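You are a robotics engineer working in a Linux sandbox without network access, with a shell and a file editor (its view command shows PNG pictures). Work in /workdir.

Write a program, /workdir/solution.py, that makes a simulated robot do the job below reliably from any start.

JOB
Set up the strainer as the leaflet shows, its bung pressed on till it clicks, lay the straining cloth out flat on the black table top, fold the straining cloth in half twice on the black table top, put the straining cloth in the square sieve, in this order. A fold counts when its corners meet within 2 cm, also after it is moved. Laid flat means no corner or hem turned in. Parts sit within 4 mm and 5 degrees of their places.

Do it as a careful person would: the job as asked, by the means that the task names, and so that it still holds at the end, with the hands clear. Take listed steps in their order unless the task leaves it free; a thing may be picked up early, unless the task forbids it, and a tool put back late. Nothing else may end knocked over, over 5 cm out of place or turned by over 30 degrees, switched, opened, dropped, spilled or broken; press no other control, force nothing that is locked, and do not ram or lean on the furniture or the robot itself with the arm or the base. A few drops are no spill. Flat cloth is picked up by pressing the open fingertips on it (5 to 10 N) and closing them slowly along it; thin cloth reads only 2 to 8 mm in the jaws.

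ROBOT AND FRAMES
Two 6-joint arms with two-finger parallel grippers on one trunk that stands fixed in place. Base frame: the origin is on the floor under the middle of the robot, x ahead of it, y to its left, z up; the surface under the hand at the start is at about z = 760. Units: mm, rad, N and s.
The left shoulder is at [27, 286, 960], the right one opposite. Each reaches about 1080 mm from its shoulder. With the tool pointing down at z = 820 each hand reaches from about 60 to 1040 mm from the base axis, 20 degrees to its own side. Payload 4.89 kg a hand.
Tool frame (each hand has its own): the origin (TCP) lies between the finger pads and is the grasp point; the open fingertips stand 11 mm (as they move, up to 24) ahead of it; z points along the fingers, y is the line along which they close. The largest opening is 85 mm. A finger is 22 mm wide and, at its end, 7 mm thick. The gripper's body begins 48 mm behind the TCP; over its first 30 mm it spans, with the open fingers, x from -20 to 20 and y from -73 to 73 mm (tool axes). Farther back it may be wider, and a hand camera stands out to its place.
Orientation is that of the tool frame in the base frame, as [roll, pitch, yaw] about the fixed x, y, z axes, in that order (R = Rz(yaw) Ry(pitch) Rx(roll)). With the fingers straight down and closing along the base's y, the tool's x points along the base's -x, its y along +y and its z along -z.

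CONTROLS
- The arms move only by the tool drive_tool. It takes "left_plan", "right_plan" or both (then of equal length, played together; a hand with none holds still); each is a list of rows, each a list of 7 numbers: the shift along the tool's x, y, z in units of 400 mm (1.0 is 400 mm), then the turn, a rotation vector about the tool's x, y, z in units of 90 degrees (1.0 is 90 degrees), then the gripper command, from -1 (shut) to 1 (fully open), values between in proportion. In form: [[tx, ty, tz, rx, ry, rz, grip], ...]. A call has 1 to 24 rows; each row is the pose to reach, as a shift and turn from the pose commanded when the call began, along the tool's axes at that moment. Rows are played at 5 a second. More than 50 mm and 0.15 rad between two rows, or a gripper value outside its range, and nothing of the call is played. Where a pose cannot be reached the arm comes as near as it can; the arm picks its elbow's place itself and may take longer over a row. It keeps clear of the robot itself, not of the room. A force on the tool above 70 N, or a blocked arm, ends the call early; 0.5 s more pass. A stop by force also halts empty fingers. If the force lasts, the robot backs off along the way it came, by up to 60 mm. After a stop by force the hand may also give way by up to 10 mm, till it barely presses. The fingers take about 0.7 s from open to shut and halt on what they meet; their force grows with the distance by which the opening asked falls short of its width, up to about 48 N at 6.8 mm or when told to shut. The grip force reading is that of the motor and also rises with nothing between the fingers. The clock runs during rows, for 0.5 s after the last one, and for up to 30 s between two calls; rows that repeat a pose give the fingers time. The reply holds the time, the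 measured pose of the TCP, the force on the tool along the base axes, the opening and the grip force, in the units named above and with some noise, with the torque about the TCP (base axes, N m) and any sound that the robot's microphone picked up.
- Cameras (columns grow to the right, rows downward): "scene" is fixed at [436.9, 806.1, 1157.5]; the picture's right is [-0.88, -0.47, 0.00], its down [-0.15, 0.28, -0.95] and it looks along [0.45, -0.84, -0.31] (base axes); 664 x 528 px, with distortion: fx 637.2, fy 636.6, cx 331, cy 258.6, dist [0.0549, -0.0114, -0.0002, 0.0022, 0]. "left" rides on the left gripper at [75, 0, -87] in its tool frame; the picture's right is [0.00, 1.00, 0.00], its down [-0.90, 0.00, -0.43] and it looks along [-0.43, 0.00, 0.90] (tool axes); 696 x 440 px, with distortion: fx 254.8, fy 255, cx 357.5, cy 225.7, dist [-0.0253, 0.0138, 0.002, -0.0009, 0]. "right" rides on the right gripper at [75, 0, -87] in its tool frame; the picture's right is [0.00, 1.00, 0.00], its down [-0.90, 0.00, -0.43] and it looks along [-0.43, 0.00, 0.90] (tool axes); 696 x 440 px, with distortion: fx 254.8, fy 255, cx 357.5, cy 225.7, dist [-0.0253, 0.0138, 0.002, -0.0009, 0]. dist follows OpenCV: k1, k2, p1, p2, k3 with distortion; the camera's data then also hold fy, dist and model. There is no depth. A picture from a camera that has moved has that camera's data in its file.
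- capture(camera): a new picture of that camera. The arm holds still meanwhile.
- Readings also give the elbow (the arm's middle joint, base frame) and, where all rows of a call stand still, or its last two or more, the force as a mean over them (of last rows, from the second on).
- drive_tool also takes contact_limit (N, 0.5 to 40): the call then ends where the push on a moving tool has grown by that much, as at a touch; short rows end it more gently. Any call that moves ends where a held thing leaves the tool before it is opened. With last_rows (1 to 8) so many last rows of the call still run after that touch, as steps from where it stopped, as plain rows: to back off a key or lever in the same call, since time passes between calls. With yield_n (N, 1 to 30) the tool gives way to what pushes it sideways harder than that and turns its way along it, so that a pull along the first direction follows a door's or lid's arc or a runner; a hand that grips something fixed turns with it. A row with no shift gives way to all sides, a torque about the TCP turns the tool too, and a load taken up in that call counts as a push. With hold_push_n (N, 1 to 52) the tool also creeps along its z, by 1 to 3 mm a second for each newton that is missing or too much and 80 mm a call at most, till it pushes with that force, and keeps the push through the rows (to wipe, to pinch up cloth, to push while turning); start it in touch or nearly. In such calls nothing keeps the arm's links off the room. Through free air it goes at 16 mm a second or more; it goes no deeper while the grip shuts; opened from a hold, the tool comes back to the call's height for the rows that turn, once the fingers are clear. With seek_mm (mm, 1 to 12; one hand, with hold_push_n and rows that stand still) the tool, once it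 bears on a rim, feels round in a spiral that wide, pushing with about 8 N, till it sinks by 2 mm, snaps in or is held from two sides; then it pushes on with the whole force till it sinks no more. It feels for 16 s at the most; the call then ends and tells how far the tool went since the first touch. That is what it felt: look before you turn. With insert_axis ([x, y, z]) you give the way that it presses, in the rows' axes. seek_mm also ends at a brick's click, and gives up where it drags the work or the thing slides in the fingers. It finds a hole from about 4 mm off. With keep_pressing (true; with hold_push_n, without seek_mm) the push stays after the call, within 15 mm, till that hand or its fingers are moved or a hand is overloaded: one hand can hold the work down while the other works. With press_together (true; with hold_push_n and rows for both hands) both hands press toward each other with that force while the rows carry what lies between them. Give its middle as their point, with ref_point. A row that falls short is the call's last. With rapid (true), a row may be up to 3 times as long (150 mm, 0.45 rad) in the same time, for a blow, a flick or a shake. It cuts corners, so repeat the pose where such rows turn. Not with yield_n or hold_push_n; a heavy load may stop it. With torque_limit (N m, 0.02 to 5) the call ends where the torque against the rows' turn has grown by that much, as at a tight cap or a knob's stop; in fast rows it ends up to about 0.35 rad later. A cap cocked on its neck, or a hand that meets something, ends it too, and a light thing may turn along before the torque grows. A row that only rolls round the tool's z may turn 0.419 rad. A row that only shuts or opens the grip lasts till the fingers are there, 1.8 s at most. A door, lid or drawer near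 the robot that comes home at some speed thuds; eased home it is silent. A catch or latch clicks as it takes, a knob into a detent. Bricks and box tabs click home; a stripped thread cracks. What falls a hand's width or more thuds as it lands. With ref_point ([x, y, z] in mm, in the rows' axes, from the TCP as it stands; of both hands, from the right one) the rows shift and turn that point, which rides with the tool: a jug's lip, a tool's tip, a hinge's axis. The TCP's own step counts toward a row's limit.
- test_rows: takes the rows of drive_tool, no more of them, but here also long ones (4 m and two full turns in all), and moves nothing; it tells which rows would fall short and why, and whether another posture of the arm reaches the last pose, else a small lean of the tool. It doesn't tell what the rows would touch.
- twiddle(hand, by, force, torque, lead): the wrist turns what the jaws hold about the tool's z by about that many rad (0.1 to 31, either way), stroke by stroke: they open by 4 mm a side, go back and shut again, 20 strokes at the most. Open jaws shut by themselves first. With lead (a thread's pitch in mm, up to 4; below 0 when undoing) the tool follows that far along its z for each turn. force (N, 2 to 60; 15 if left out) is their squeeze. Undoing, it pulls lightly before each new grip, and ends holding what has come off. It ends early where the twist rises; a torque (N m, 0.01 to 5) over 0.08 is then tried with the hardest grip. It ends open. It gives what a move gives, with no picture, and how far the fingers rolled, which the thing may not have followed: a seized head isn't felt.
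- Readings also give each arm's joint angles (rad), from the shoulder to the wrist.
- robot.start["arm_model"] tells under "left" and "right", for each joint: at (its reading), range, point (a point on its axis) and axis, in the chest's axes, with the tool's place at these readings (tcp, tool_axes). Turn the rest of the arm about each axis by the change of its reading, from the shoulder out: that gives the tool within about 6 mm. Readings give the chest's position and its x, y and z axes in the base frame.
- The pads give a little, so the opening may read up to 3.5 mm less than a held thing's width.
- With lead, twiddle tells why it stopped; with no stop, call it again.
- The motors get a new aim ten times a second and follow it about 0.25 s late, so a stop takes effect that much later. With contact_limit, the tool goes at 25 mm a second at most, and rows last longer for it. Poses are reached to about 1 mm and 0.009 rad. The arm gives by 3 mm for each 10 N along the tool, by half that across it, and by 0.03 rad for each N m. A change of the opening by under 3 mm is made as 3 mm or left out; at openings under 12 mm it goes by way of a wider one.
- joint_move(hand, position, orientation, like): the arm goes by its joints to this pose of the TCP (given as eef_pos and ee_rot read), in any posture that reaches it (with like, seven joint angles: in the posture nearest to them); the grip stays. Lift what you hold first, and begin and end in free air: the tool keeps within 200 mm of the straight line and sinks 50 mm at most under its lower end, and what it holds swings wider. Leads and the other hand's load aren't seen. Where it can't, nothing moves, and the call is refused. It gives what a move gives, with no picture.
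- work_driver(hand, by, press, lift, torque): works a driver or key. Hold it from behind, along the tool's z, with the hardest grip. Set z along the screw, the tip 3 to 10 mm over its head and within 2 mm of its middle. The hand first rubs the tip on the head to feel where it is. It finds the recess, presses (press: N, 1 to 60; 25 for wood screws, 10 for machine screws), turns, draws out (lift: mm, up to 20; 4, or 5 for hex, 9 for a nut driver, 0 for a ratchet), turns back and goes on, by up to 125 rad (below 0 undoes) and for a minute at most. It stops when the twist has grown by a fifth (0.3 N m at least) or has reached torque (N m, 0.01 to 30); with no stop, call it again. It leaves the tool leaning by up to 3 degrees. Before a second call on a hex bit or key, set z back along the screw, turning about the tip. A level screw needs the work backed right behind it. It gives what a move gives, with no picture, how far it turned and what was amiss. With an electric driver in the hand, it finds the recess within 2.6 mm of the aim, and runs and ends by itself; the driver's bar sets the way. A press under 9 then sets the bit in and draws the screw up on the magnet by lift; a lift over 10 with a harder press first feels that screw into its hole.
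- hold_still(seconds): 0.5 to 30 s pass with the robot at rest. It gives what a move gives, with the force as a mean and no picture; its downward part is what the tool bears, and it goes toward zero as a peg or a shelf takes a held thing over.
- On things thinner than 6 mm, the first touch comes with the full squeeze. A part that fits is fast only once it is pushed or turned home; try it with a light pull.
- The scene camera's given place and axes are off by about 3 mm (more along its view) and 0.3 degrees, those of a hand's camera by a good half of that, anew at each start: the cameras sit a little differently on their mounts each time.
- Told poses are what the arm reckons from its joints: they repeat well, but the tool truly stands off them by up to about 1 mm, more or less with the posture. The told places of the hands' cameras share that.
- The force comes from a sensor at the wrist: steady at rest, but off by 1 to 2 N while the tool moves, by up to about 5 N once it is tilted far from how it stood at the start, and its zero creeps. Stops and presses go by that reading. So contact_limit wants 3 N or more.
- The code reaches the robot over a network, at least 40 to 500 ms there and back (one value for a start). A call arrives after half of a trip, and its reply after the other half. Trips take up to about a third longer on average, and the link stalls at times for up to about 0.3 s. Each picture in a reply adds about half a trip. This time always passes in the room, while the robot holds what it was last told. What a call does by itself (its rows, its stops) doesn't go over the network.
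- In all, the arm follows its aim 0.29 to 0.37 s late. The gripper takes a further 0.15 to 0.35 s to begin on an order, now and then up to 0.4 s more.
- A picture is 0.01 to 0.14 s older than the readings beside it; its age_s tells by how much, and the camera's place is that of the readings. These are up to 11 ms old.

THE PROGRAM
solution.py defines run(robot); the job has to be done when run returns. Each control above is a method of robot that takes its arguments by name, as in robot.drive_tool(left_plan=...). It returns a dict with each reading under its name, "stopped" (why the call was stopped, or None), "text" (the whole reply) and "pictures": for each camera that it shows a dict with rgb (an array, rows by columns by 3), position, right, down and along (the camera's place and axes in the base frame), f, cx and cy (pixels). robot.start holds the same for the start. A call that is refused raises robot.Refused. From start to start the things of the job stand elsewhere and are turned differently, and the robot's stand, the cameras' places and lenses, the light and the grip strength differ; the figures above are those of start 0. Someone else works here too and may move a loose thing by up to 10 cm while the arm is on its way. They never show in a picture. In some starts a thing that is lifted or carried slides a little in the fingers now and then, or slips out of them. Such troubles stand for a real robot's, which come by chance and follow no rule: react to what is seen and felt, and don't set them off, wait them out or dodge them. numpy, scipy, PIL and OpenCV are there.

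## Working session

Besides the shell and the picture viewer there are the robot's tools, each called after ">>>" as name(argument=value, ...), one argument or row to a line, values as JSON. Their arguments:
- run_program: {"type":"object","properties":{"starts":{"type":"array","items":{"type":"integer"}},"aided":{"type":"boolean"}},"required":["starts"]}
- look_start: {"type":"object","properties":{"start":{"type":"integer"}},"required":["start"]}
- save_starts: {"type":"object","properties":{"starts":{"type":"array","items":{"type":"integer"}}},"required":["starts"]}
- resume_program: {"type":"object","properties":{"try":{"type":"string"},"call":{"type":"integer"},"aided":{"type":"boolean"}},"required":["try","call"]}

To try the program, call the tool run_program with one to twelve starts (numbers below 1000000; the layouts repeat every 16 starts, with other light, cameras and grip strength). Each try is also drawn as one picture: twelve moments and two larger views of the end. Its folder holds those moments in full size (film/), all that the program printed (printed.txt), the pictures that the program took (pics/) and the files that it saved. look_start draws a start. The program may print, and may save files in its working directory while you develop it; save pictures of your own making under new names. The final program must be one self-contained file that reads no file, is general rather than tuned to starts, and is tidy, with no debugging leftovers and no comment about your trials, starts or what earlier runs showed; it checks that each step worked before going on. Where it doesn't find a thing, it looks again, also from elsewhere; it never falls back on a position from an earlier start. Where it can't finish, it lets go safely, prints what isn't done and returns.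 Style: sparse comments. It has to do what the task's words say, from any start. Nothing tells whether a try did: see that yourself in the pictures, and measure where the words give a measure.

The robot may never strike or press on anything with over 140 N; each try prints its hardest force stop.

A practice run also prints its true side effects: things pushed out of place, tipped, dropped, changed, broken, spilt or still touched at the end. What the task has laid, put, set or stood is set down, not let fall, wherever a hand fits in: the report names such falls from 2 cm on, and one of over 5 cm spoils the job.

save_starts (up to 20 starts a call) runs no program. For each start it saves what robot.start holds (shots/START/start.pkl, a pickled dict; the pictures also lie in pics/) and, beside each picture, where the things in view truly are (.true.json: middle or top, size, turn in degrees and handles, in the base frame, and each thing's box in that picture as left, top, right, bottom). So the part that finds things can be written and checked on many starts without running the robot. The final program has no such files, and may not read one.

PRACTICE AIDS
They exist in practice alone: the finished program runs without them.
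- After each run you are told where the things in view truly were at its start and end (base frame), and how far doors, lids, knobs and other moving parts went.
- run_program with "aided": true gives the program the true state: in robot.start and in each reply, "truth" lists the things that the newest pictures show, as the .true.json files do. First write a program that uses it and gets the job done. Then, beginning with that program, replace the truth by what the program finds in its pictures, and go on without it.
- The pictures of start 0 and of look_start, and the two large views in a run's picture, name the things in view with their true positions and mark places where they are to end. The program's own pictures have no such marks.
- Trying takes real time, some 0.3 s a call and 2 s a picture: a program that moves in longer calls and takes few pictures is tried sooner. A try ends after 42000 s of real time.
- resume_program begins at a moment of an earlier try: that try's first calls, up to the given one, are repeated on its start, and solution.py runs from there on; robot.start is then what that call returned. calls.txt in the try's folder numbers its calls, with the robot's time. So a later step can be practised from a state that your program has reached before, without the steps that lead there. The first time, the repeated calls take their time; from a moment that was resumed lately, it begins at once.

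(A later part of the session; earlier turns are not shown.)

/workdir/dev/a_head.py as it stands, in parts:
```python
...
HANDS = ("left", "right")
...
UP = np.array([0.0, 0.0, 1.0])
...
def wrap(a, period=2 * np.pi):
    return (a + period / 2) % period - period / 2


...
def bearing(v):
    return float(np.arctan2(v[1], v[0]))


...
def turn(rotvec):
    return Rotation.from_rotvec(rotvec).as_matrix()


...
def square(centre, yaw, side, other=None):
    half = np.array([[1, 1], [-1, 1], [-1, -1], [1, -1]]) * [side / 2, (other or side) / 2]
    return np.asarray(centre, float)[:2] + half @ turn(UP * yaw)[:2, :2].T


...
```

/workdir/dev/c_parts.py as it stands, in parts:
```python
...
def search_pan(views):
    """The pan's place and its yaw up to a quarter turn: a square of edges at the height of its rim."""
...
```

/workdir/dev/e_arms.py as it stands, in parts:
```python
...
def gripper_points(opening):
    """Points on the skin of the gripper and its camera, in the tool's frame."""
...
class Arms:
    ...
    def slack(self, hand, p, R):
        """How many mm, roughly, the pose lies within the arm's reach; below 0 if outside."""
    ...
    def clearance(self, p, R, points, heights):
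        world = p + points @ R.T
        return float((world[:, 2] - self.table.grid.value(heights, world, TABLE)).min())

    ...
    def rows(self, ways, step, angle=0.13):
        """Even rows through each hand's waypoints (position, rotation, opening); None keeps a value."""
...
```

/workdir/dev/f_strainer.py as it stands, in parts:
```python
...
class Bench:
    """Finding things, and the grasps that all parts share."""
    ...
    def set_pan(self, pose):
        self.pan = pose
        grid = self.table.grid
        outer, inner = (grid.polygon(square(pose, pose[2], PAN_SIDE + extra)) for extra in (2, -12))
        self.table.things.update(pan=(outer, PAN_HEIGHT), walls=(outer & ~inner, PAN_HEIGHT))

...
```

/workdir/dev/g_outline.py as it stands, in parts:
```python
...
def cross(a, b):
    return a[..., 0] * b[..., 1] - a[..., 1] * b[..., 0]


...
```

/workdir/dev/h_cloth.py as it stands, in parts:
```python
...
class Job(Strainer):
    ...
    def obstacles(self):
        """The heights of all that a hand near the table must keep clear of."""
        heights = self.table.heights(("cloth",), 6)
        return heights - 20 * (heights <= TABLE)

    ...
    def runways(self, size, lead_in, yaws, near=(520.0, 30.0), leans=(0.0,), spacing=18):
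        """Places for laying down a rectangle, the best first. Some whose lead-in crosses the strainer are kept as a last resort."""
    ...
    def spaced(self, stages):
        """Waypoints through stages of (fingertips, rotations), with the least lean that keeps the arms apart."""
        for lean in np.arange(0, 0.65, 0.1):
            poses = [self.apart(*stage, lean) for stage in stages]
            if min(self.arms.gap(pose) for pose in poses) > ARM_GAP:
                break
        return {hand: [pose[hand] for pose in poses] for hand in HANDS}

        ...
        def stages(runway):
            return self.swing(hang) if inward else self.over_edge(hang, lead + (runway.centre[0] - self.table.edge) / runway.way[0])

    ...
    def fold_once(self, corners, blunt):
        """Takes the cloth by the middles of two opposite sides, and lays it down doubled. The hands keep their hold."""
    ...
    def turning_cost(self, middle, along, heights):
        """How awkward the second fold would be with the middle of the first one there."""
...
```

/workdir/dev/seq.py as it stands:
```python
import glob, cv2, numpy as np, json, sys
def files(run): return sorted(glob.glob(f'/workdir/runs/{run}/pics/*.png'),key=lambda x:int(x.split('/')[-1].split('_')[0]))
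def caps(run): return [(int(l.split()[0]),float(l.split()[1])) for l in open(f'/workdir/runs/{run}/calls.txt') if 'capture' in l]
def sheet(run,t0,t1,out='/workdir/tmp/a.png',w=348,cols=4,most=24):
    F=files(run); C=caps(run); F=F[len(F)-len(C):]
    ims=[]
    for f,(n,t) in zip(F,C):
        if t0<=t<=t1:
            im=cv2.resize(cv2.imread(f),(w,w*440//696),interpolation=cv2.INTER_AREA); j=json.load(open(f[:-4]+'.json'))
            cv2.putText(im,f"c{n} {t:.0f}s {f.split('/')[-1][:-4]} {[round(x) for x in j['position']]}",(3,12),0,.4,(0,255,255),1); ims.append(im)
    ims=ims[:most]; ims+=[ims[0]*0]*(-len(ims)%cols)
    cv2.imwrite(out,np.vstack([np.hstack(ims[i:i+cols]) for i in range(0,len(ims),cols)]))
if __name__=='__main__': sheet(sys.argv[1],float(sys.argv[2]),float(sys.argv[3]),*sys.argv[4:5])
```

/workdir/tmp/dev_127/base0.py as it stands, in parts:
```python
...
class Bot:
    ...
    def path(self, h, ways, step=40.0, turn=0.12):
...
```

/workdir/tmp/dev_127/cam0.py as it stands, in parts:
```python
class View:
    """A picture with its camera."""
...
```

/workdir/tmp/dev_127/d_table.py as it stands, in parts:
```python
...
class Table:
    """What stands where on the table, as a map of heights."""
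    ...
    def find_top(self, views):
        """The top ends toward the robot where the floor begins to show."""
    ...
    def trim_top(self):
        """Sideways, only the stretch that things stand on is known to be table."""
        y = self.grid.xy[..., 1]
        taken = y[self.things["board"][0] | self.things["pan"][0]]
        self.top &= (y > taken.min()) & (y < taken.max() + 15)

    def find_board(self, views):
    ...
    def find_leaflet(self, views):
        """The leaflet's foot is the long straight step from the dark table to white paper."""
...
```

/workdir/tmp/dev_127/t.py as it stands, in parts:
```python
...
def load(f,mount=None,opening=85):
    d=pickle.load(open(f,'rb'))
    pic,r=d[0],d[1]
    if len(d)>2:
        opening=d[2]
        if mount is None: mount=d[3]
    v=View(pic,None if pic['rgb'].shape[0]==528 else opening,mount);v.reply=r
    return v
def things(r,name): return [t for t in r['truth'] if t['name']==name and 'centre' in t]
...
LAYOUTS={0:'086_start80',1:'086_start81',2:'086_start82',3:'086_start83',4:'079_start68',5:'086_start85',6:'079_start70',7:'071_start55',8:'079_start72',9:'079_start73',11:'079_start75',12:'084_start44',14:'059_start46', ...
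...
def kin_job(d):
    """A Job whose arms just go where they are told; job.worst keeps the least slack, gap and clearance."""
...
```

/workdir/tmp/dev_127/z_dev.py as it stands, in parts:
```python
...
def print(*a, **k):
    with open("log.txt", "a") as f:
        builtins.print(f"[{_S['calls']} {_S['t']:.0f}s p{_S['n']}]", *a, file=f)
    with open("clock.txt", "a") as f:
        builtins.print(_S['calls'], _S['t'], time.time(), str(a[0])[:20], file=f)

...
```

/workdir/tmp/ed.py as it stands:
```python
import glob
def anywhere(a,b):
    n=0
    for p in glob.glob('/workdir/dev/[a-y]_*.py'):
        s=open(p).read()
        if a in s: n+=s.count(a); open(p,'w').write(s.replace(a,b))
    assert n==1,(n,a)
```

```bash
cd /workdir && cat dev/d_table.py; grep -n "def " dev/f_strainer.py; cat runs/131_start1023/printed.txt | head -60
```

```text
# ---------------------------------------------------------------- the table

class Table:
    """What stands where on the table, as a map of heights."""

    def __init__(self):
        self.grid = Grid((150, -800), (1250, 850), 3.0)
        self.top = np.zeros(self.grid.shape, bool)
        self.edge, self.things = 0.0, {}
        self.leaflet = np.zeros(self.grid.shape)

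    def mark(self, name, corners, height):
        self.things[name] = self.grid.polygon(corners), height

    def heights(self, without=(), margin=0.0):
        out = self.leaflet.copy()
        for name, (mask, height) in self.things.items():
            if name not in without:
                out = np.maximum(out, mask * height)
        if margin:
            out = cv2.dilate(out, disc(np.ceil(margin / self.grid.step)))
        return TABLE + out

    def bare(self, without=()):
        return self.top & (self.heights(without) <= TABLE)

    def room(self, without=()):
        """The distance from each cell to the nearest thing or edge."""
        return ndimage.distance_transform_edt(np.pad(self.bare(without), 1))[1:-1, 1:-1] * self.grid.step

    def zone(self, view, without=()):
        """The pixels in which only the table top, the cloth or the things named can show."""
        rows, cols = np.indices(view.grey.shape)
        px = np.dstack([cols, rows])[::2, ::2].astype(float)
        heights = self.heights(("cloth", *without), 6.0)
        ok = self.grid.value(morph(self.top, cv2.MORPH_ERODE, 1), view.on_plane(px, TABLE))
        for z in TABLE + np.array([0.5, 20, 40, 60, 84]):
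            ok &= self.grid.value(heights, view.on_plane(px, z), 0) < z
        return cv2.resize(ok.astype(np.uint8), view.grey.shape[::-1], interpolation=cv2.INTER_NEAREST) > 0

    def find_top(self, views):
        """The top ends toward the robot where the floor begins to show."""
        grid = self.grid
        floor = []
        for v in views:
            c = cv2.GaussianBlur(v.colour, (0, 0), 1.0)
            floor.append(((c[..., 0] - c[..., 2]) / (c.mean(2) + 10) > 0.17) & (v.tint(0) < 0.25))
        shows = np.zeros(grid.shape, bool)
        for v, mask in zip(views, floor):
            shows |= common_mask([v], [mask], grid, TABLE)
        shows = morph(shows, cv2.MORPH_OPEN, 2)
        x, y = grid.xy[:, 0, 0], grid.xy[0, :, 1]
        middle = np.abs(y - 50) < 400
        rows = np.flatnonzero((shows[:, middle].mean(1) > 0.3) & (x < 560))
        if not len(rows):
            return False
        band = np.abs(x - x[rows[-1]]) < 40
        ends = [(y[j], x[np.flatnonzero(shows[:, j] & band)[-1]]) for j in np.flatnonzero(middle)
                if (shows[:, j] & band).any()]
        ends = np.array(ends)
        line = least_squares(lambda k: k[0] + k[1] * ends[:, 0] - ends[:, 1], [x[rows[-1]], 0], loss="cauchy", f_scale=3).x
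        self.top = grid.xy[..., 0] > line[0] + line[1] * grid.xy[..., 1] + 4
        self.top &= grid.xy[..., 0] < line[0] + TABLE_DEPTH
        self.edge = line[0]
        return True

    def trim_top(self):
        """Sideways, only the stretch that things stand on is known to be table."""
        y = self.grid.xy[..., 1]
        taken = y[self.things["board"][0] | self.things["pan"][0]]
        self.top &= (y > taken.min()) & (y < taken.max() + 15)

    def find_board(self, views):
        grid = self.grid
        masks = [np.maximum(v.tint(2), v.tint(1)) > 0.1 for v in views]
        plane = grid.plane(TABLE + BOARD_HEIGHT)
        votes = sum((v.sample(v.tint(2), plane) > 0.12) * v.sees(plane) * 1.0 for v in views)
        blue = (votes > 0) & common_mask(views, [morph(m, cv2.MORPH_CLOSE, 8) for m in masks], grid, plane[0, 0, 2], 1)
        blue = morph(morph(blue & (grid.xy[..., 0] > grid.xy[self.top][:, 0].min()), cv2.MORPH_OPEN, 2), cv2.MORPH_CLOSE, 6)
        found = blobs(blue, 25000 / grid.step ** 2)
        if not found:
            return False
        self.mark("board", cv2.boxPoints(cv2.minAreaRect(grid.xy[found[0]].astype(np.float32))), RAIL_HEIGHT)
        return True

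    def find_leaflet(self, views):
        """The leaflet's foot is the long straight step from the dark table to white paper."""
        grid = self.grid
        plane = grid.plane(TABLE + 2)
        total, count = np.zeros(grid.shape, np.float32), np.zeros(grid.shape, np.float32)
        for v in views:
            level = np.log(v.sample(whiteness(v), plane) + 20)
            seen = morph(v.sees(plane), cv2.MORPH_ERODE, 3)
            total += np.clip(np.roll(level, -2, 0) - np.roll(level, 2, 0), 0, 0.7) * seen
            count += seen
        step = total / np.maximum(count, 1) * (grid.xy[..., 0] < grid.xy[self.top][:, 0].max() - 60)
        step *= grid.xy[..., 0] > 560
        best = (0.3, None, 0.0)
        for yaw in np.radians(np.arange(-20, 21, 1.0)):
            kernel = np.zeros((151, 151), np.float32)
            ends = 75 + np.outer([-1, 1], toward(yaw + np.pi / 2)[:2]) * 210 / grid.step
            cv2.line(kernel, *(tuple(int(round(16 * c)) for c in e[::-1]) for e in ends), 1.0, 1, shift=4)
            score = cv2.filter2D(step.astype(np.float32), -1, kernel / kernel.sum()) * (np.abs(grid.xy[..., 1] - 70) < 280)
            cell = np.unravel_index(np.argmax(score), grid.shape)
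            if score[cell] > best[0]:
                best = score[cell], grid.place(cell), yaw
        if best[1] is None:
            return False
        behind, aside = np.moveaxis((grid.xy - best[1]) @ turn(UP * best[2])[:2, :2], -1, 0)
        self.leaflet = np.clip(behind * 2.0 + 12, 0, 270) * ((behind > -4) & (np.abs(aside) < 222))
        return True

    def cloth_in(self, views):
        """The cloth's footprint on the map, or None."""
        masks = [cloth_mask(v, self.zone(v)) for v in views]
        found = blobs(morph(common_mask(views, masks, self.grid, TABLE + 4, 1), cv2.MORPH_OPEN, 1), 8000 / self.grid.step ** 2)
        return found[0] if found else None

7:    def __init__(self, robot):
14:    def overview(self, shift=0.0):
23:    def survey(self):
39:    def note_loose_things(self, views):
48:    def set_pan(self, pose):
54:    def mark_sieve(self, pose):
57:    def pan_point(self, x=0.0, y=0.0, z=0.0):
60:    def calibrate_on_pan(self):
79:    def search_for_pan(self):
84:    def recheck_pan(self, view):
95:    def best_pose(self, hand, options, opening, without):
109:    def grasp(self, hand, p, R, opening, shut, widths, still_there=None):
127:    def let_go(self, hand, opening, rise=45.0):
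133:    def set_down(self, hand, p, R, opening):
140:    def free_spot(self, size, yaws, without=(), near=(480.0, 0.0), hands=HANDS):
158:    def recover(self):
186:    def persist(self, what, step, tries):
207:    def __init__(self, robot):
212:    def look_round(self):
217:    def nearer_hand(self, p, reach=860):
222:    def measure_bung(self, hand, near):
242:    def take_bung(self, hand, centre, view, frames, bite):
262:    def put_bung_down(self, hand, held, frames):
274:    def turn_bung(self, hand, centre, axis, view):
289:    def press_bung(self, held):
319:    def clicked(self):
322:    def push_bung_home(self, centre):
339:    def fit_bung_step(self):
372:    def seat(self, notch):
375:    def loose_bars(self, view, z, near=None):
383:    def find_bar(self):
403:    def missed(self, bar):
406:    def measure_bar(self, hand, near):
421:        def starts():
444:    def note_bars(self, seen, replaced=None):
451:    def calibrate_on_bar(self, views, pose, across):
464:    def bar_grips(self, pose):
475:    def take_bar(self, hand, pose, flat):
497:    def bar_fit(self, view, pose):
510:    def bar_in_hand(self, view, centre, frame):
521:    def insert_bar(self, notch, centre, frame):
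525:        def tool_pose(flip):
530:        def ease(flip):
557:    def seated_bars(self):
573:    def fit_bars_step(self):
601:    def measure_sieve(self, hand, near):
620:    def recheck_covered_pan(self):
633:    def sieve_grips(self, pose):
641:    def take_sieve(self, hand, pose):
656:        def still_there(view):
669:    def sieve_target(self, hand, centre, frame):
686:    def insert_sieve(self, centre, frame):
697:        def lower(nudge):
713:    def fit_sieve_step(self):
739:    def do_bung(self):
744:    def do_bars(self):
748:    def do_sieve(self):
the bars: stopped in row 6 (left hand): the held thing left the tool; the commanded pose is now the measured one
the bars: stopped in row 6 (left hand): the held thing left the tool; the commanded pose is now the measured one
the bars: stopped in row 5 (left hand): the held thing left the tool; the commanded pose is now the measured one
the cloth: the left hand can't get there
the cloth: the left hand can't get there
the cloth: the fingers didn't get hold of the cloth
the cloth: the second fold couldn't be begun
the cloth: the second fold couldn't be begun
the cloth: the second fold couldn't be begun
the cloth: the second fold couldn't be begun
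the cloth: the second fold couldn't be begun
the cloth: the second fold couldn't be begun
the cloth: the second fold couldn't be begun
the cloth: the second fold couldn't be begun
the cloth: the second fold couldn't be begun
the cloth: the second fold couldn't be begun
the cloth: the second fold couldn't be begun
Stopped: no success with the cloth. Not done: spread the cloth, fold it twice and put it in the sieve.
```

```bash
cd /workdir && sed -n 1,205p dev/f_strainer.py; cat dev/y_run.py; ls runs/131_start1023 runs/131_start1023/pics | head -30; head -12 runs/131_start1023/calls.txt
```

```text
# ---------------------------------------------------------------- the job

class Bench:
    """Finding things, and the grasps that all parts share."""

    def __init__(self, robot):
        self.table = Table()
        self.arms = Arms(robot, self.table)
        self.pan = self.sieve = self.sighting = self.lead = None
        self.pan_lost, self.first_views = False, []
        self.rng = np.random.default_rng(0)

    def overview(self, shift=0.0):
        views = []
        for x, lean in ((400.0, -0.1), (690.0, 0.0)):
            self.arms.move_all({h: [(at(self.arms.pos(h), max(self.arms.pos(h)[2], TABLE + 300)),),
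                                    ([x + shift, y + shift, TABLE + 440], down(0, lean), 85.0)]
                                for h, y in zip(HANDS, (260, -210))}, 48.0)
            views += [self.arms.look(h) for h in HANDS]
        return views

    def survey(self):
        table = self.table
        for shift in (0.0, 60.0, -50.0):
            views = self.overview(shift)
            pan = search_pan(views)
            if pan is not None and table.find_top(views) and table.find_board(views) and table.find_leaflet(views):
                break
        else:
            raise Mishap("the table, the pan, the board or the leaflet can't be seen")
        self.set_pan(pan)
        table.trim_top()
        self.note_loose_things(views)
        self.first_views = views
        self.calibrate_on_pan()
        return True

    def note_loose_things(self, views):
        table = self.table
        sieve = search_sieve(views, table.grid)
        if sieve is not None:
            self.mark_sieve(sieve)
        cloth = table.cloth_in(views)
        if cloth is not None:
            table.things["cloth"] = morph(cloth, cv2.MORPH_DILATE, 1), CLOTH_HEAP

    def set_pan(self, pose):
        self.pan = pose
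        grid = self.table.grid
        outer, inner = (grid.polygon(square(pose, pose[2], PAN_SIDE + extra)) for extra in (2, -12))
        self.table.things.update(pan=(outer, PAN_HEIGHT), walls=(outer & ~inner, PAN_HEIGHT))

    def mark_sieve(self, pose):
        self.table.mark("sieve", square(pose, pose[3], SIEVE_SIDE + 2), pose[2] - TABLE + 2)

    def pan_point(self, x=0.0, y=0.0, z=0.0):
        return at(self.pan, TABLE) + turn(UP * self.pan[2]) @ [x, y, z]

    def calibrate_on_pan(self):
        """Measures the pan from several sides, and with it how the left camera sits on its hand."""
        arms = self.arms
        for _ in range(3):
            rim = self.pan_point(z=PAN_HEIGHT)
            radial = bearing(rim - arms.base["left"])
            views = [arms.inspect("left", rim, radial + h, height, ahead)
                     for h, height, ahead in ((0.1, 300, 50), (1.6, 250, 30), (-1.3, 260, 30), (-1.3, 170, 40))]
            pose, mount, share = fit_outline(views, [v.grey for v in views], pan_outline, self.pan, [20, 20, 0.2], 2,
                                             (9, 4, 2.5, 2), arms.mount["left"])
            notches = notch_evidence(views, pose)
            log("pan", pose, mount, share, notches)
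            if share > 0.8 and abs(notches) > 1.5:
                pose[2] = wrap(pose[2] + (notches < 0) * np.pi / 2, np.pi)
                arms.mount["left"] = mount
                return self.set_pan(pose)
            self.search_for_pan()
        raise Mishap("the pan can't be made out")

    def search_for_pan(self):
        pose = search_pan(self.overview(self.rng.uniform(-40, 40)))
        if pose is not None:
            self.set_pan(pose)

    def recheck_pan(self, view):
        """Follows small shifts of the pan; a large one is a mishap."""
        for reaches in ((4, 2.5, 2), (14, 7, 3, 2)):
            pose, _, share = fit_outline([view], [view.grey], pan_outline, self.pan, [3, 3, 0.03], 2, reaches)
            if share > 0.7:
                break
        log("recheck", pose - self.pan, share)
        if share < 0.55:
            raise PanMoved("the pan isn't where it was")
        self.set_pan(pose)

    def best_pose(self, hand, options, opening, without):
        """Of (position, rotation, merit) the best one that the hand reaches without touching anything else."""
        arms, points = self.arms, gripper_points(opening)
        maps = [self.table.heights(without, margin) for margin in (0, 6, 15)]
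        best = None
        for p, R, merit, *rest in options:
            slack = min(arms.slack(hand, p, R), arms.slack(hand, p + UP * 110, R))
            clear = [arms.clearance(p, R, points, heights) > -1.5 for heights in maps]
            score = merit + min(slack, 40) / 40 + 3 * clear[0] + sum(clear)
            hard = arms.clearance(p, R, points, self.table.heights(without + ("cloth",))) if not clear[0] else 0
            if slack > 0 and hard > -1.5 and (best is None or score > best[0]):
                best = score, p, R, *rest
        return None if best is None else best[1:]

    def grasp(self, hand, p, R, opening, shut, widths, still_there=None):
        """Goes down to p with the fingers open, shuts them, and checks that they hold something of that width."""
        arms = self.arms
        arms.travel(hand, p + UP * 32, R, opening)
        if still_there and not still_there(arms.look(hand)):
            raise Mishap("it has been moved")
        touched = arms.move(hand, p, R, step=5.0, contact_limit=6)
        if touched and arms.pos(hand)[2] > p[2] + 6:
            arms.move(hand, p + UP * 50)
            raise Mishap("the fingers met something on the way down")
        if touched:
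            arms.move(hand, arms.pos(hand) + UP * 0.8)
        arms.jaws(hand, shut)
        if not widths[0] < arms.width(hand) < widths[1]:
            arms.jaws(hand, opening)
            arms.move(hand, p + UP * 50)
            raise Mishap("the fingers didn't get hold of it")

    def let_go(self, hand, opening, rise=45.0):
        arms = self.arms
        arms.jaws(hand, opening)
        arms.load[hand] = np.zeros((0, 3))
        arms.move(hand, arms.pos(hand) - arms.rot(hand)[:, 2] * rise, step=20.0)

    def set_down(self, hand, p, R, opening):
        """Lowers what the hand holds till it stands, about at the pose p, and lets go."""
        arms = self.arms
        arms.travel(hand, p + UP * 14, R, step=32.0)
        arms.move(hand, p - UP * 8, R, step=4.0, contact_limit=4)
        self.let_go(hand, opening)

    def free_spot(self, size, yaws, without=(), near=(480.0, 0.0), hands=HANDS):
        """The place and yaw for a rectangle on the bare table, within the hands' reach and near a given place."""
        grid, room = self.table.grid, self.table.room(without).astype(np.float32)
        reach = np.max([np.linalg.norm(grid.xy - self.arms.base[h][:2], axis=2) for h in hands], axis=0)
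        cost = 0.03 * np.linalg.norm(grid.xy - near[:2], axis=2)
        cost += np.maximum(reach - 760, 0) + np.maximum(340 - grid.xy[..., 0], 0)
        half = norm(size) / 2 + grid.step
        window = Grid((-half, -half), (half, half), grid.step)
        best = None
        for k, yaw in enumerate(yaws):
            kernel = window.polygon(square((0, 0), yaw, *size)).astype(np.uint8)
            taken = cv2.filter2D((room == 0).astype(np.float32), -1, kernel / kernel.sum())
            score = np.minimum(cv2.erode(room, kernel), 30) - 300 * taken - cost - 0.5 * k
            cell = np.unravel_index(np.argmax(score), grid.shape)
            if best is None or score[cell] > best[0]:
                best = score[cell], grid.place(cell), yaw
        return best[1:]

    def recover(self):
        """After a mishap: sets down whatever a hand still holds, and lifts both hands clear."""
        arms = self.arms
        arms.rest()
        for hand in HANDS:
            try:
                if len(arms.load[hand]):
                    self.lead = arms.pos(hand) + arms.rot(hand) @ arms.load[hand].mean(0)
                if len(arms.load[hand]) and arms.width(hand) > 0.6 and arms.asked[hand] < arms.width(hand):
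                    p, R = arms.pos(hand), arms.rot(hand)
                    load = arms.load[hand] @ R.T
                    middle, size, angle = cv2.minAreaRect(load[:, :2].astype(np.float32))
                    spot, _ = self.free_spot(np.array(size) + 60, [np.radians(angle)], near=p, hands=(hand,))
                    self.set_down(hand, at(spot - middle, TABLE - load[:, 2].min()), R, arms.width(hand) + 16)
                    self.lead = spot
            except Mishap as mishap:
                print("while setting down:", mishap)
            arms.load[hand] = np.zeros((0, 3))
            try:
                if arms.asked[hand] < 14:
                    arms.jaws(hand, arms.width(hand) + 14)
                arms.move(hand, at(arms.pos(hand), max(arms.pos(hand)[2], TABLE + 150)), step=25.0)
            except Mishap as mishap:
                print("while lifting clear:", mishap)
                with suppress(Mishap):
                    arms.move(hand, arms.pos(hand) + UP * 40, down(heading_of(arms.rot(hand))), step=10.0)
        arms.part()

    def persist(self, what, step, tries):
        """Repeats a step till it reports that its work is done. A picture in which no shape can be fitted is a mishap, too."""
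        for _ in range(tries):
            try:
                if self.pan_lost:
                    self.search_for_pan()
                    self.calibrate_on_pan()
                    self.pan_lost = False
                if step():
                    return
            except (Mishap, ValueError, IndexError, cv2.error) as mishap:
                print(f"{what}: {mishap}")
                self.pan_lost |= isinstance(mishap, PanMoved)
                self.recover()
                self.sighting = None
        raise GiveUp(f"no success with {what}")


class Strainer(Bench):
    """The leaflet's steps: bung, bars, sieve."""


def run(robot):
    job = Job(robot)
    steps = [("press the bung on", job.do_bung), ("seat the bars", job.do_bars), ("seat the sieve", job.do_sieve),
             ("spread the cloth, fold it twice and put it in the sieve", job.do_cloth)]
    try:
        while steps:
            steps[0][1]()
            del steps[0]
    except GiveUp as trouble:
        print(f"Stopped: {trouble}. Not done: {'; '.join(name for name, _ in steps)}.")
        job.recover()
    else:
        print("The job is done.")
runs/131_start1023:
calls.txt
film
film.png
pics
printed.txt
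solution.py

runs/131_start1023/pics:
000_left.json
000_left.png
000_right.json
000_right.png
000_scene.json
000_scene.png
002_left.json
002_left.png
003_right.json
003_right.png
006_left.json
006_left.png
007_right.json
007_right.png
010_left.json
010_left.png
012_left.json
012_left.png
016_left.json
016_left.png
018_left.json
1 2.2 s drive_tool
2 2.3 s capture
3 2.6 s capture
4 5.1 s drive_tool
5 5.3 s capture
6 5.5 s capture
7 13.1 s drive_tool
8 13.2 s capture
9 16.9 s drive_tool
10 17.1 s capture
11 22.8 s drive_tool
12 23.8 s drive_tool
```

```bash
cd /workdir && cat > tmp/mp.py <<'E'
from seq import files
def V(f,op=85.0):
    j=json.load(open(f[:-4]+'.json')); j['rgb']=cv2.imread(f)[...,::-1].copy(); return View(j,op,np.zeros(6))
def own_job(run):
    L=int(run.split('start')[1])%16
    job=kin_job(LAYOUTS[L]); f=f'/workdir/tmp/map_{run}.pkl'
    if not os.path.exists(f):
        views=[V(x) for x in files(run) if not x.split('/')[-1].startswith('000')][:4]
        b=Bench.__new__(Bench);b.table=t=Table()
        pan=search_pan(views);ok=t.find_top(views),t.find_board(views),t.find_leaflet(views);b.set_pan(pan);t.trim_top()
        pickle.dump((t.top,t.edge,t.things['board'],t.leaflet,pan),open(f,'wb'))
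    t=job.table;t.top,t.edge,t.things['board'],t.leaflet,pan=pickle.load(open(f,'rb'))
    job.own_pan=pan
    return job
E
ls runs | awk -F'start' '{ if ($2%16==15) print }' | tail; cat > tmp/k5.py <<'E'
exec(open('/workdir/tmp/mp.py').read())
import t
t.log=lambda *a:None
for run in os.environ['R'].split():
    job=own_job(run);arms=job.arms;job.span=266
    r=job.runways((312,312),80,np.pi+np.radians([0,8,-8,16,-16,25,-25]))[0]
    c=square(r.centre,bearing(r.way),312)
    def lay(grips,runways,lead,stages,first_lean,**k):
        self=job;heights=job.obstacles()
        points = {h: np.vstack([gripper_points(0), gripper_points(46) - self.stills[h] * 46]) for h in HANDS}
        n=0
        for i,runway in enumerate(runways):
            end, steps = runway.centre + runway.way * lead, stages(runway)
            spin = turn(UP * wrap(bearing(runway.way) - bearing(runways[0].way)))
            leans = np.interp(range(len(steps)), [2, len(steps) - 1], [first_lean, runway.lean])
            ways = self.spaced([({h: end - runway.way * behind + UP * height + spin @ offset for h, (offset, _) in grips.items()},
                                 {h: turn(np.cross(UP, runway.way) * lean) @ spin @ R for h, (_, R) in grips.items()})
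                                for (behind, height), lean in zip(steps, leans)])
            sl={h[0]:round(arms.slack(h, p - R @ self.stills[h] * 46, R)) for h, (*_, (p, R)) in ways.items()}
            cl={h[0]:[round(arms.clearance(p, R, points[h], heights)) for p, R, _ in path] for h, path in arms.rows(ways, 25.0, 1).items()}
            ok=min(sl.values())>-6 and min(map(min,cl.values()))>0
            if i<8 or ok and n<8:
                n+=ok
                print(i,round(runway.score),end[:2].round(),round(np.degrees(bearing(-runway.way))),runway.lean,'tc',round(job.turning_cost(end,-runway.way,heights)),sl,{h:(min(c),np.argmin(c)-len(c)) for h,c in cl.items()},'OK' if ok else '')
    job.lay=lay
    print(run,job.pan,job.own_pan)
    job.fold_once(c,np.zeros(4))
E
R="131_start1023 127_start143" dev/py < tmp/k5.py
```

```text
032_start15
059_start47
071_start63
079_start79
086_start95
101_start15
114_start111
115_start111
127_start143
131_start1023
131_start1023 [676.1  358.43   1.48] [678.   352.     1.54]
0 -148 [386. 107.] 30 0.7 tc 22 {'l': -22, 'r': 113} {'l': (13, np.int64(-1)), 'r': (-11, np.int64(-1))} 
1 -183 [395. 104.] 30 0.55 tc 22 {'l': -18, 'r': 136} {'l': (16, np.int64(-1)), 'r': (-5, np.int64(-1))} 
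2 -195 [392. 104.] 30 0.25 tc 22 {'l': -8, 'r': 196} {'l': (22, np.int64(-1)), 'r': (6, np.int64(-1))} 
3 -202 [398. 104.] 30 0.4 tc 22 {'l': -13, 'r': 166} {'l': (19, np.int64(-1)), 'r': (0, np.int64(-1))} 
4 -265 [420. 123.] 20 0.55 tc 10 {'l': -37, 'r': 157} {'l': (16, np.int64(-1)), 'r': (16, np.int64(-1))} 
5 -275 [425. 122.] 30 0.7 tc 16 {'l': -15, 'r': 150} {'l': (13, np.int64(-1)), 'r': (8, np.int64(-1))} 
6 -281 [425. 119.] 30 0.55 tc 16 {'l': -13, 'r': 168} {'l': (16, np.int64(-1)), 'r': (16, np.int64(-1))} 
7 -283 [416. 125.] 30 0.25 tc 16 {'l': -6, 'r': 228} {'l': (22, np.int64(-1)), 'r': (22, np.int64(-1))} 
8 -286 [420. 123.] 20 0.25 tc 10 {'l': -2, 'r': 213} {'l': (22, np.int64(-1)), 'r': (22, np.int64(-1))} OK
11 -315 [452. 104.] 30 0.55 tc 8 {'l': 17, 'r': 176} {'l': (16, np.int64(-1)), 'r': (7, np.int64(-1))} OK
12 -318 [449. 104.] 30 0.4 tc 8 {'l': 22, 'r': 202} {'l': (19, np.int64(-1)), 'r': (16, np.int64(-1))} OK
13 -325 [443. 110.] 30 0.25 tc 8 {'l': 26, 'r': 237} {'l': (22, np.int64(-1)), 'r': (22, np.int64(-1))} OK
33 -447 [453. 102.] -10 0.55 tc 400 {'l': 10, 'r': 151} {'l': (16, np.int64(-1)), 'r': (6, np.int64(-2))} OK
42 -453 [417. 108.] -10 0.4 tc 400 {'l': 3, 'r': 151} {'l': (19, np.int64(-1)), 'r': (14, np.int64(-2))} OK
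48 -459 [381. 111.] -10 0.25 tc 400 {'l': 5, 'r': 154} {'l': (22, np.int64(-1)), 'r': (10, np.int64(-2))} OK
54 -463 [411. 108.] -10 0.25 tc 400 {'l': 34, 'r': 173} {'l': (22, np.int64(-1)), 'r': (10, np.int64(-2))} OK
127_start143 [676.1  358.43   1.48] [678.  354.    1.5]
0 -148 [386. 107.] 30 0.7 tc 22 {'l': -22, 'r': 113} {'l': (13, np.int64(-1)), 'r': (-11, np.int64(-1))} 
1 -191 [398. 104.] 30 0.55 tc 22 {'l': -16, 'r': 138} {'l': (16, np.int64(-1)), 'r': (-5, np.int64(-1))} 
2 -195 [392. 104.] 30 0.25 tc 22 {'l': -8, 'r': 196} {'l': (22, np.int64(-1)), 'r': (22, np.int64(-1))} 
3 -211 [401. 104.] 30 0.4 tc 22 {'l': -11, 'r': 168} {'l': (19, np.int64(-1)), 'r': (0, np.int64(-1))} 
4 -265 [420. 123.] 20 0.55 tc 10 {'l': -37, 'r': 157} {'l': (16, np.int64(-1)), 'r': (16, np.int64(-1))} 
5 -275 [425. 122.] 30 0.7 tc 16 {'l': -15, 'r': 150} {'l': (13, np.int64(-1)), 'r': (8, np.int64(-1))} 
6 -281 [425. 119.] 30 0.55 tc 16 {'l': -13, 'r': 168} {'l': (16, np.int64(-1)), 'r': (16, np.int64(-1))} 
7 -283 [416. 125.] 30 0.25 tc 16 {'l': -6, 'r': 228} {'l': (22, np.int64(-1)), 'r': (22, np.int64(-1))} 
8 -286 [420. 123.] 20 0.25 tc 10 {'l': -2, 'r': 213} {'l': (22, np.int64(-1)), 'r': (22, np.int64(-1))} OK
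11 -315 [452. 104.] 30 0.55 tc 8 {'l': 17, 'r': 176} {'l': (16, np.int64(-1)), 'r': (7, np.int64(-1))} OK
12 -318 [449. 104.] 30 0.4 tc 8 {'l': 22, 'r': 202} {'l': (19, np.int64(-1)), 'r': (16, np.int64(-1))} OK
13 -325 [443. 110.] 30 0.25 tc 8 {'l': 26, 'r': 237} {'l': (22, np.int64(-1)), 'r': (22, np.int64(-1))} OK
31 -447 [453. 102.] -10 0.55 tc 400 {'l': 10, 'r': 151} {'l': (16, np.int64(-1)), 'r': (6, np.int64(-2))} OK
42 -453 [417. 108.] -10 0.4 tc 400 {'l': 3, 'r': 151} {'l': (19, np.int64(-1)), 'r': (19, np.int64(-1))} OK
48 -459 [381. 111.] -10 0.25 tc 400 {'l': 5, 'r': 154} {'l': (22, np.int64(-1)), 'r': (15, np.int64(-3))} OK
54 -462 [411. 108.] -10 0.25 tc 400 {'l': 34, 'r': 173} {'l': (22, np.int64(-1)), 'r': (10, np.int64(-2))} OK
```

```bash
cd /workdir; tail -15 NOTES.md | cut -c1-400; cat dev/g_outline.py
```

```text
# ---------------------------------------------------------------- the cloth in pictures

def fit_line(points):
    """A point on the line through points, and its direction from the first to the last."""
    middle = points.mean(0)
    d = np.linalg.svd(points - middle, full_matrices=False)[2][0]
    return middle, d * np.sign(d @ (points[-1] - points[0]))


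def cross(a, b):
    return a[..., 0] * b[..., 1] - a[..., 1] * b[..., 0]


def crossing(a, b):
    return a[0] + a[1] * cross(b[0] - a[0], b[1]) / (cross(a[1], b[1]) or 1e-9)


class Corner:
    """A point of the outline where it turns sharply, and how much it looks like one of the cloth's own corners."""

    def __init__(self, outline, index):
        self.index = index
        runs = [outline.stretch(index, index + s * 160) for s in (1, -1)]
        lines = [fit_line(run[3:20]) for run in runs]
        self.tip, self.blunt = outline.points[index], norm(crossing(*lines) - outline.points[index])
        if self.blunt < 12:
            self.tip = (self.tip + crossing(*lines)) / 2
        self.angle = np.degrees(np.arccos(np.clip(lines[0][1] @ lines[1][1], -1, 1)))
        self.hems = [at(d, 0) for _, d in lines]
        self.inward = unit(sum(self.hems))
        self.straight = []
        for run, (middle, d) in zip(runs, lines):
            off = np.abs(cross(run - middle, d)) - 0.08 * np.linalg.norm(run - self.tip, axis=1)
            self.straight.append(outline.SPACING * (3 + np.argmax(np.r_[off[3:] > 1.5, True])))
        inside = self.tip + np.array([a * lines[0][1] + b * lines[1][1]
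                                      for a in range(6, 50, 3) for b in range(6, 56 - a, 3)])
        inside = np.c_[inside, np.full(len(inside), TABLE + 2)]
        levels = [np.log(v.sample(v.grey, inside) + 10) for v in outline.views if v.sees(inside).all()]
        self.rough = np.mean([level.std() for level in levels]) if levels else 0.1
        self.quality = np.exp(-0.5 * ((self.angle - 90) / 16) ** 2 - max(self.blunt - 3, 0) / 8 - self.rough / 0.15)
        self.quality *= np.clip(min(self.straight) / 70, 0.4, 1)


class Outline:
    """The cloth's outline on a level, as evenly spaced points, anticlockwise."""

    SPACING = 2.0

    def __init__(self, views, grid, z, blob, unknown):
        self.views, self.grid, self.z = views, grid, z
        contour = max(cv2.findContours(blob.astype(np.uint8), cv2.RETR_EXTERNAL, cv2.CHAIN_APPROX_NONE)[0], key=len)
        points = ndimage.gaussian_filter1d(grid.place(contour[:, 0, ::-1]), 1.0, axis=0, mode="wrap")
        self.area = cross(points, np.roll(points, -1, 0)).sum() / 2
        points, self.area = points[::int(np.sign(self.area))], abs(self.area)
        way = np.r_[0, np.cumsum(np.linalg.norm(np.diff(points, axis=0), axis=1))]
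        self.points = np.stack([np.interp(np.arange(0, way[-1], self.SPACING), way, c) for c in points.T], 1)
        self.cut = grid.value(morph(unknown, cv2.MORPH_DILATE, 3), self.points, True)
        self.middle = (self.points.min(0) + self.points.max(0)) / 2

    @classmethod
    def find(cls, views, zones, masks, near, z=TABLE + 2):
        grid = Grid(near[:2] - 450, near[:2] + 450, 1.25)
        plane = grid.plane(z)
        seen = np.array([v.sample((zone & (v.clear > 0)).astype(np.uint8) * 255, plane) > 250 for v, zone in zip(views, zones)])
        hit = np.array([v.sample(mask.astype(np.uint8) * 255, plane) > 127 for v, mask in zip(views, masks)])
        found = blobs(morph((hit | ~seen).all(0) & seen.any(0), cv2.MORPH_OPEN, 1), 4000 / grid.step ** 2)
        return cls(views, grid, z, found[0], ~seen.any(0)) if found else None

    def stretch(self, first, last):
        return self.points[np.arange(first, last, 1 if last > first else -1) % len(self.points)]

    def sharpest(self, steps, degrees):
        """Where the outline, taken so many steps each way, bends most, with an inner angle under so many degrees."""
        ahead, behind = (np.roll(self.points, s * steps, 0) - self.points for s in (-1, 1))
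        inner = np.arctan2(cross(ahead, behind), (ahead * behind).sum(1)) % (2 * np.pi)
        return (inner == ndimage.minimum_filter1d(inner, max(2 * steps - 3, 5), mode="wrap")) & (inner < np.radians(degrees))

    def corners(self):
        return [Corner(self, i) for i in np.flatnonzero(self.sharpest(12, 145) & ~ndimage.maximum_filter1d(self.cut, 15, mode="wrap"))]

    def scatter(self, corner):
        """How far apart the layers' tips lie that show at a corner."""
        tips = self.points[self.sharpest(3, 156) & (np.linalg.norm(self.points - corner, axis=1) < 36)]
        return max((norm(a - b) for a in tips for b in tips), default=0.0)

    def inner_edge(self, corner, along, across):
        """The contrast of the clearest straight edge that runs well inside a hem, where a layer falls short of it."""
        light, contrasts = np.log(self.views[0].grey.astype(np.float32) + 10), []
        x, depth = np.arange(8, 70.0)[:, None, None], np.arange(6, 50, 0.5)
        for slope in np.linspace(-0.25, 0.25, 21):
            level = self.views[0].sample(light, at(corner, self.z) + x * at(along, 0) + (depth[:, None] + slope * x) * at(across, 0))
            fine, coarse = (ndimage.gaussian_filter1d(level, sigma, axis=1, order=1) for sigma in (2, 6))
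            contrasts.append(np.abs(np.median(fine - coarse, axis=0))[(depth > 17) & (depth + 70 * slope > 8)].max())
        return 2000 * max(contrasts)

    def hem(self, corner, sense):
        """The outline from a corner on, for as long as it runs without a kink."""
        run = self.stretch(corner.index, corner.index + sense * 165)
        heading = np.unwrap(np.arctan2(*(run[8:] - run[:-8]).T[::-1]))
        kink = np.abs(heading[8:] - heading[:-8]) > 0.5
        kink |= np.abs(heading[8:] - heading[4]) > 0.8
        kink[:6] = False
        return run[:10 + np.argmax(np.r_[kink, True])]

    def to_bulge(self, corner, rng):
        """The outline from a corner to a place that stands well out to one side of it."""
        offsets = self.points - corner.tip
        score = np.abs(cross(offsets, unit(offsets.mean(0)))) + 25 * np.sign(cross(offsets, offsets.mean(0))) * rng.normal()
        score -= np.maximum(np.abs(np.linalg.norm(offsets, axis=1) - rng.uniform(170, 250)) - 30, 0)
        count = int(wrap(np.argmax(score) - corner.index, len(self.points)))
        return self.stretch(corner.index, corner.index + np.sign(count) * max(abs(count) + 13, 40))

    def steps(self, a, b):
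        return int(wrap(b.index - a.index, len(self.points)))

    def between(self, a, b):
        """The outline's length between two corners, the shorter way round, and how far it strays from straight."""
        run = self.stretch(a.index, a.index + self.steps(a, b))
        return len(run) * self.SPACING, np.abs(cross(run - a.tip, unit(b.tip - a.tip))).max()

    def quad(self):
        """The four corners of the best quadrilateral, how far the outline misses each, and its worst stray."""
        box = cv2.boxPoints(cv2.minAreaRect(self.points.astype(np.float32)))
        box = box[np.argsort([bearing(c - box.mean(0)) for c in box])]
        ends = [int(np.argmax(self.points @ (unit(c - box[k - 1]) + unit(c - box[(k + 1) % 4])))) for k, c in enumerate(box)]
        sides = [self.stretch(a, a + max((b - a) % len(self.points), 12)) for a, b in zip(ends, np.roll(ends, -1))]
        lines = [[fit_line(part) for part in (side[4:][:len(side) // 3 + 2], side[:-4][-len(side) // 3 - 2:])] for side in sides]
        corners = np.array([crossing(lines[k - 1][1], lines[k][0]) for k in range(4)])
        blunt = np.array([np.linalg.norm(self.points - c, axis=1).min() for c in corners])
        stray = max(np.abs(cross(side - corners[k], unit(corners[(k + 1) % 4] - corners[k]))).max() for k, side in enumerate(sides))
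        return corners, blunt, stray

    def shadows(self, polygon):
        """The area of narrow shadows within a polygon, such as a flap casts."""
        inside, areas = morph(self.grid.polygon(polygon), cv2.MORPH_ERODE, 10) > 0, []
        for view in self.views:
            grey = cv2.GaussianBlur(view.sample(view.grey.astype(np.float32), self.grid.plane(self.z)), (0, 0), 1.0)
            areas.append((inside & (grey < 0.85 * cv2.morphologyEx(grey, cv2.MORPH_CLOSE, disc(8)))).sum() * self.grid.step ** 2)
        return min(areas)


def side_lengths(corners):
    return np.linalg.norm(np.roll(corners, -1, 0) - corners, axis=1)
```

```bash
cd /workdir && python3 - <<'E'
exec(open('/workdir/tmp/ed.py').read())
anywhere('def lay(self, grips, runways, lead, stages, first_lean, rapid=True):','def lay(self, grips, runways, lead, stages, first_lean, rapid=True, scales=(1,)):')
anywhere('sorted(itertools.product((1, 0.85, 0.7), runways)','sorted(itertools.product(scales, runways)')
anywhere('self.lay(grips, runways, lead, stages, 0.3 if inward else 0.5, inward)','self.lay(grips, runways, lead, stages, 0.3 if inward else 0.5, inward, (1, 0.85, 0.7))')
E
ls runs/131_start1030/film; ls runs/131_start1030/pics | sort -n | tail -12; python3 - <<'E'
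import cv2,glob
for f in sorted(glob.glob('/workdir/runs/131_start1030/film/*')): print(f.split('/')[-1],cv2.imread(f).shape if f.endswith(('png','jpg')) else '')
E
```

```text
00_0s.png
01_44s.png
02_79s.png
03_110s.png
04_162s.png
05_227s.png
06_315s.png
07_442s.png
08_615s.png
09_725s.png
10_849s.png
11_973s.png
442_left.json
442_left.png
444_left.json
444_left.png
445_right.json
445_right.png
453_left.json
453_left.png
470_left.json
470_left.png
472_left.json
472_left.png
00_0s.png (400, 640, 3)
01_44s.png (400, 640, 3)
02_79s.png (400, 640, 3)
03_110s.png (400, 640, 3)
04_162s.png (400, 640, 3)
05_227s.png (400, 640, 3)
06_315s.png (400, 640, 3)
07_442s.png (400, 640, 3)
08_615s.png (400, 640, 3)
09_725s.png (400, 640, 3)
10_849s.png (400, 640, 3)
11_973s.png (400, 640, 3)
```

```bash
cd /workdir && python3 - <<'E'
import sys;sys.path.insert(0,'dev')
from seq import *
F=files('131_start1030')[-12:]
ims=[]
for f in F:
    im=cv2.resize(cv2.imread(f),(522,330),interpolation=cv2.INTER_AREA);cv2.putText(im,f.split('/')[-1],(3,14),0,.5,(0,255,255),1);ims.append(im)
cv2.imwrite('tmp/a.png',np.vstack([np.hstack(ims[i:i+3]) for i in range(0,12,3)]))
E
```

```text
(no output)
```

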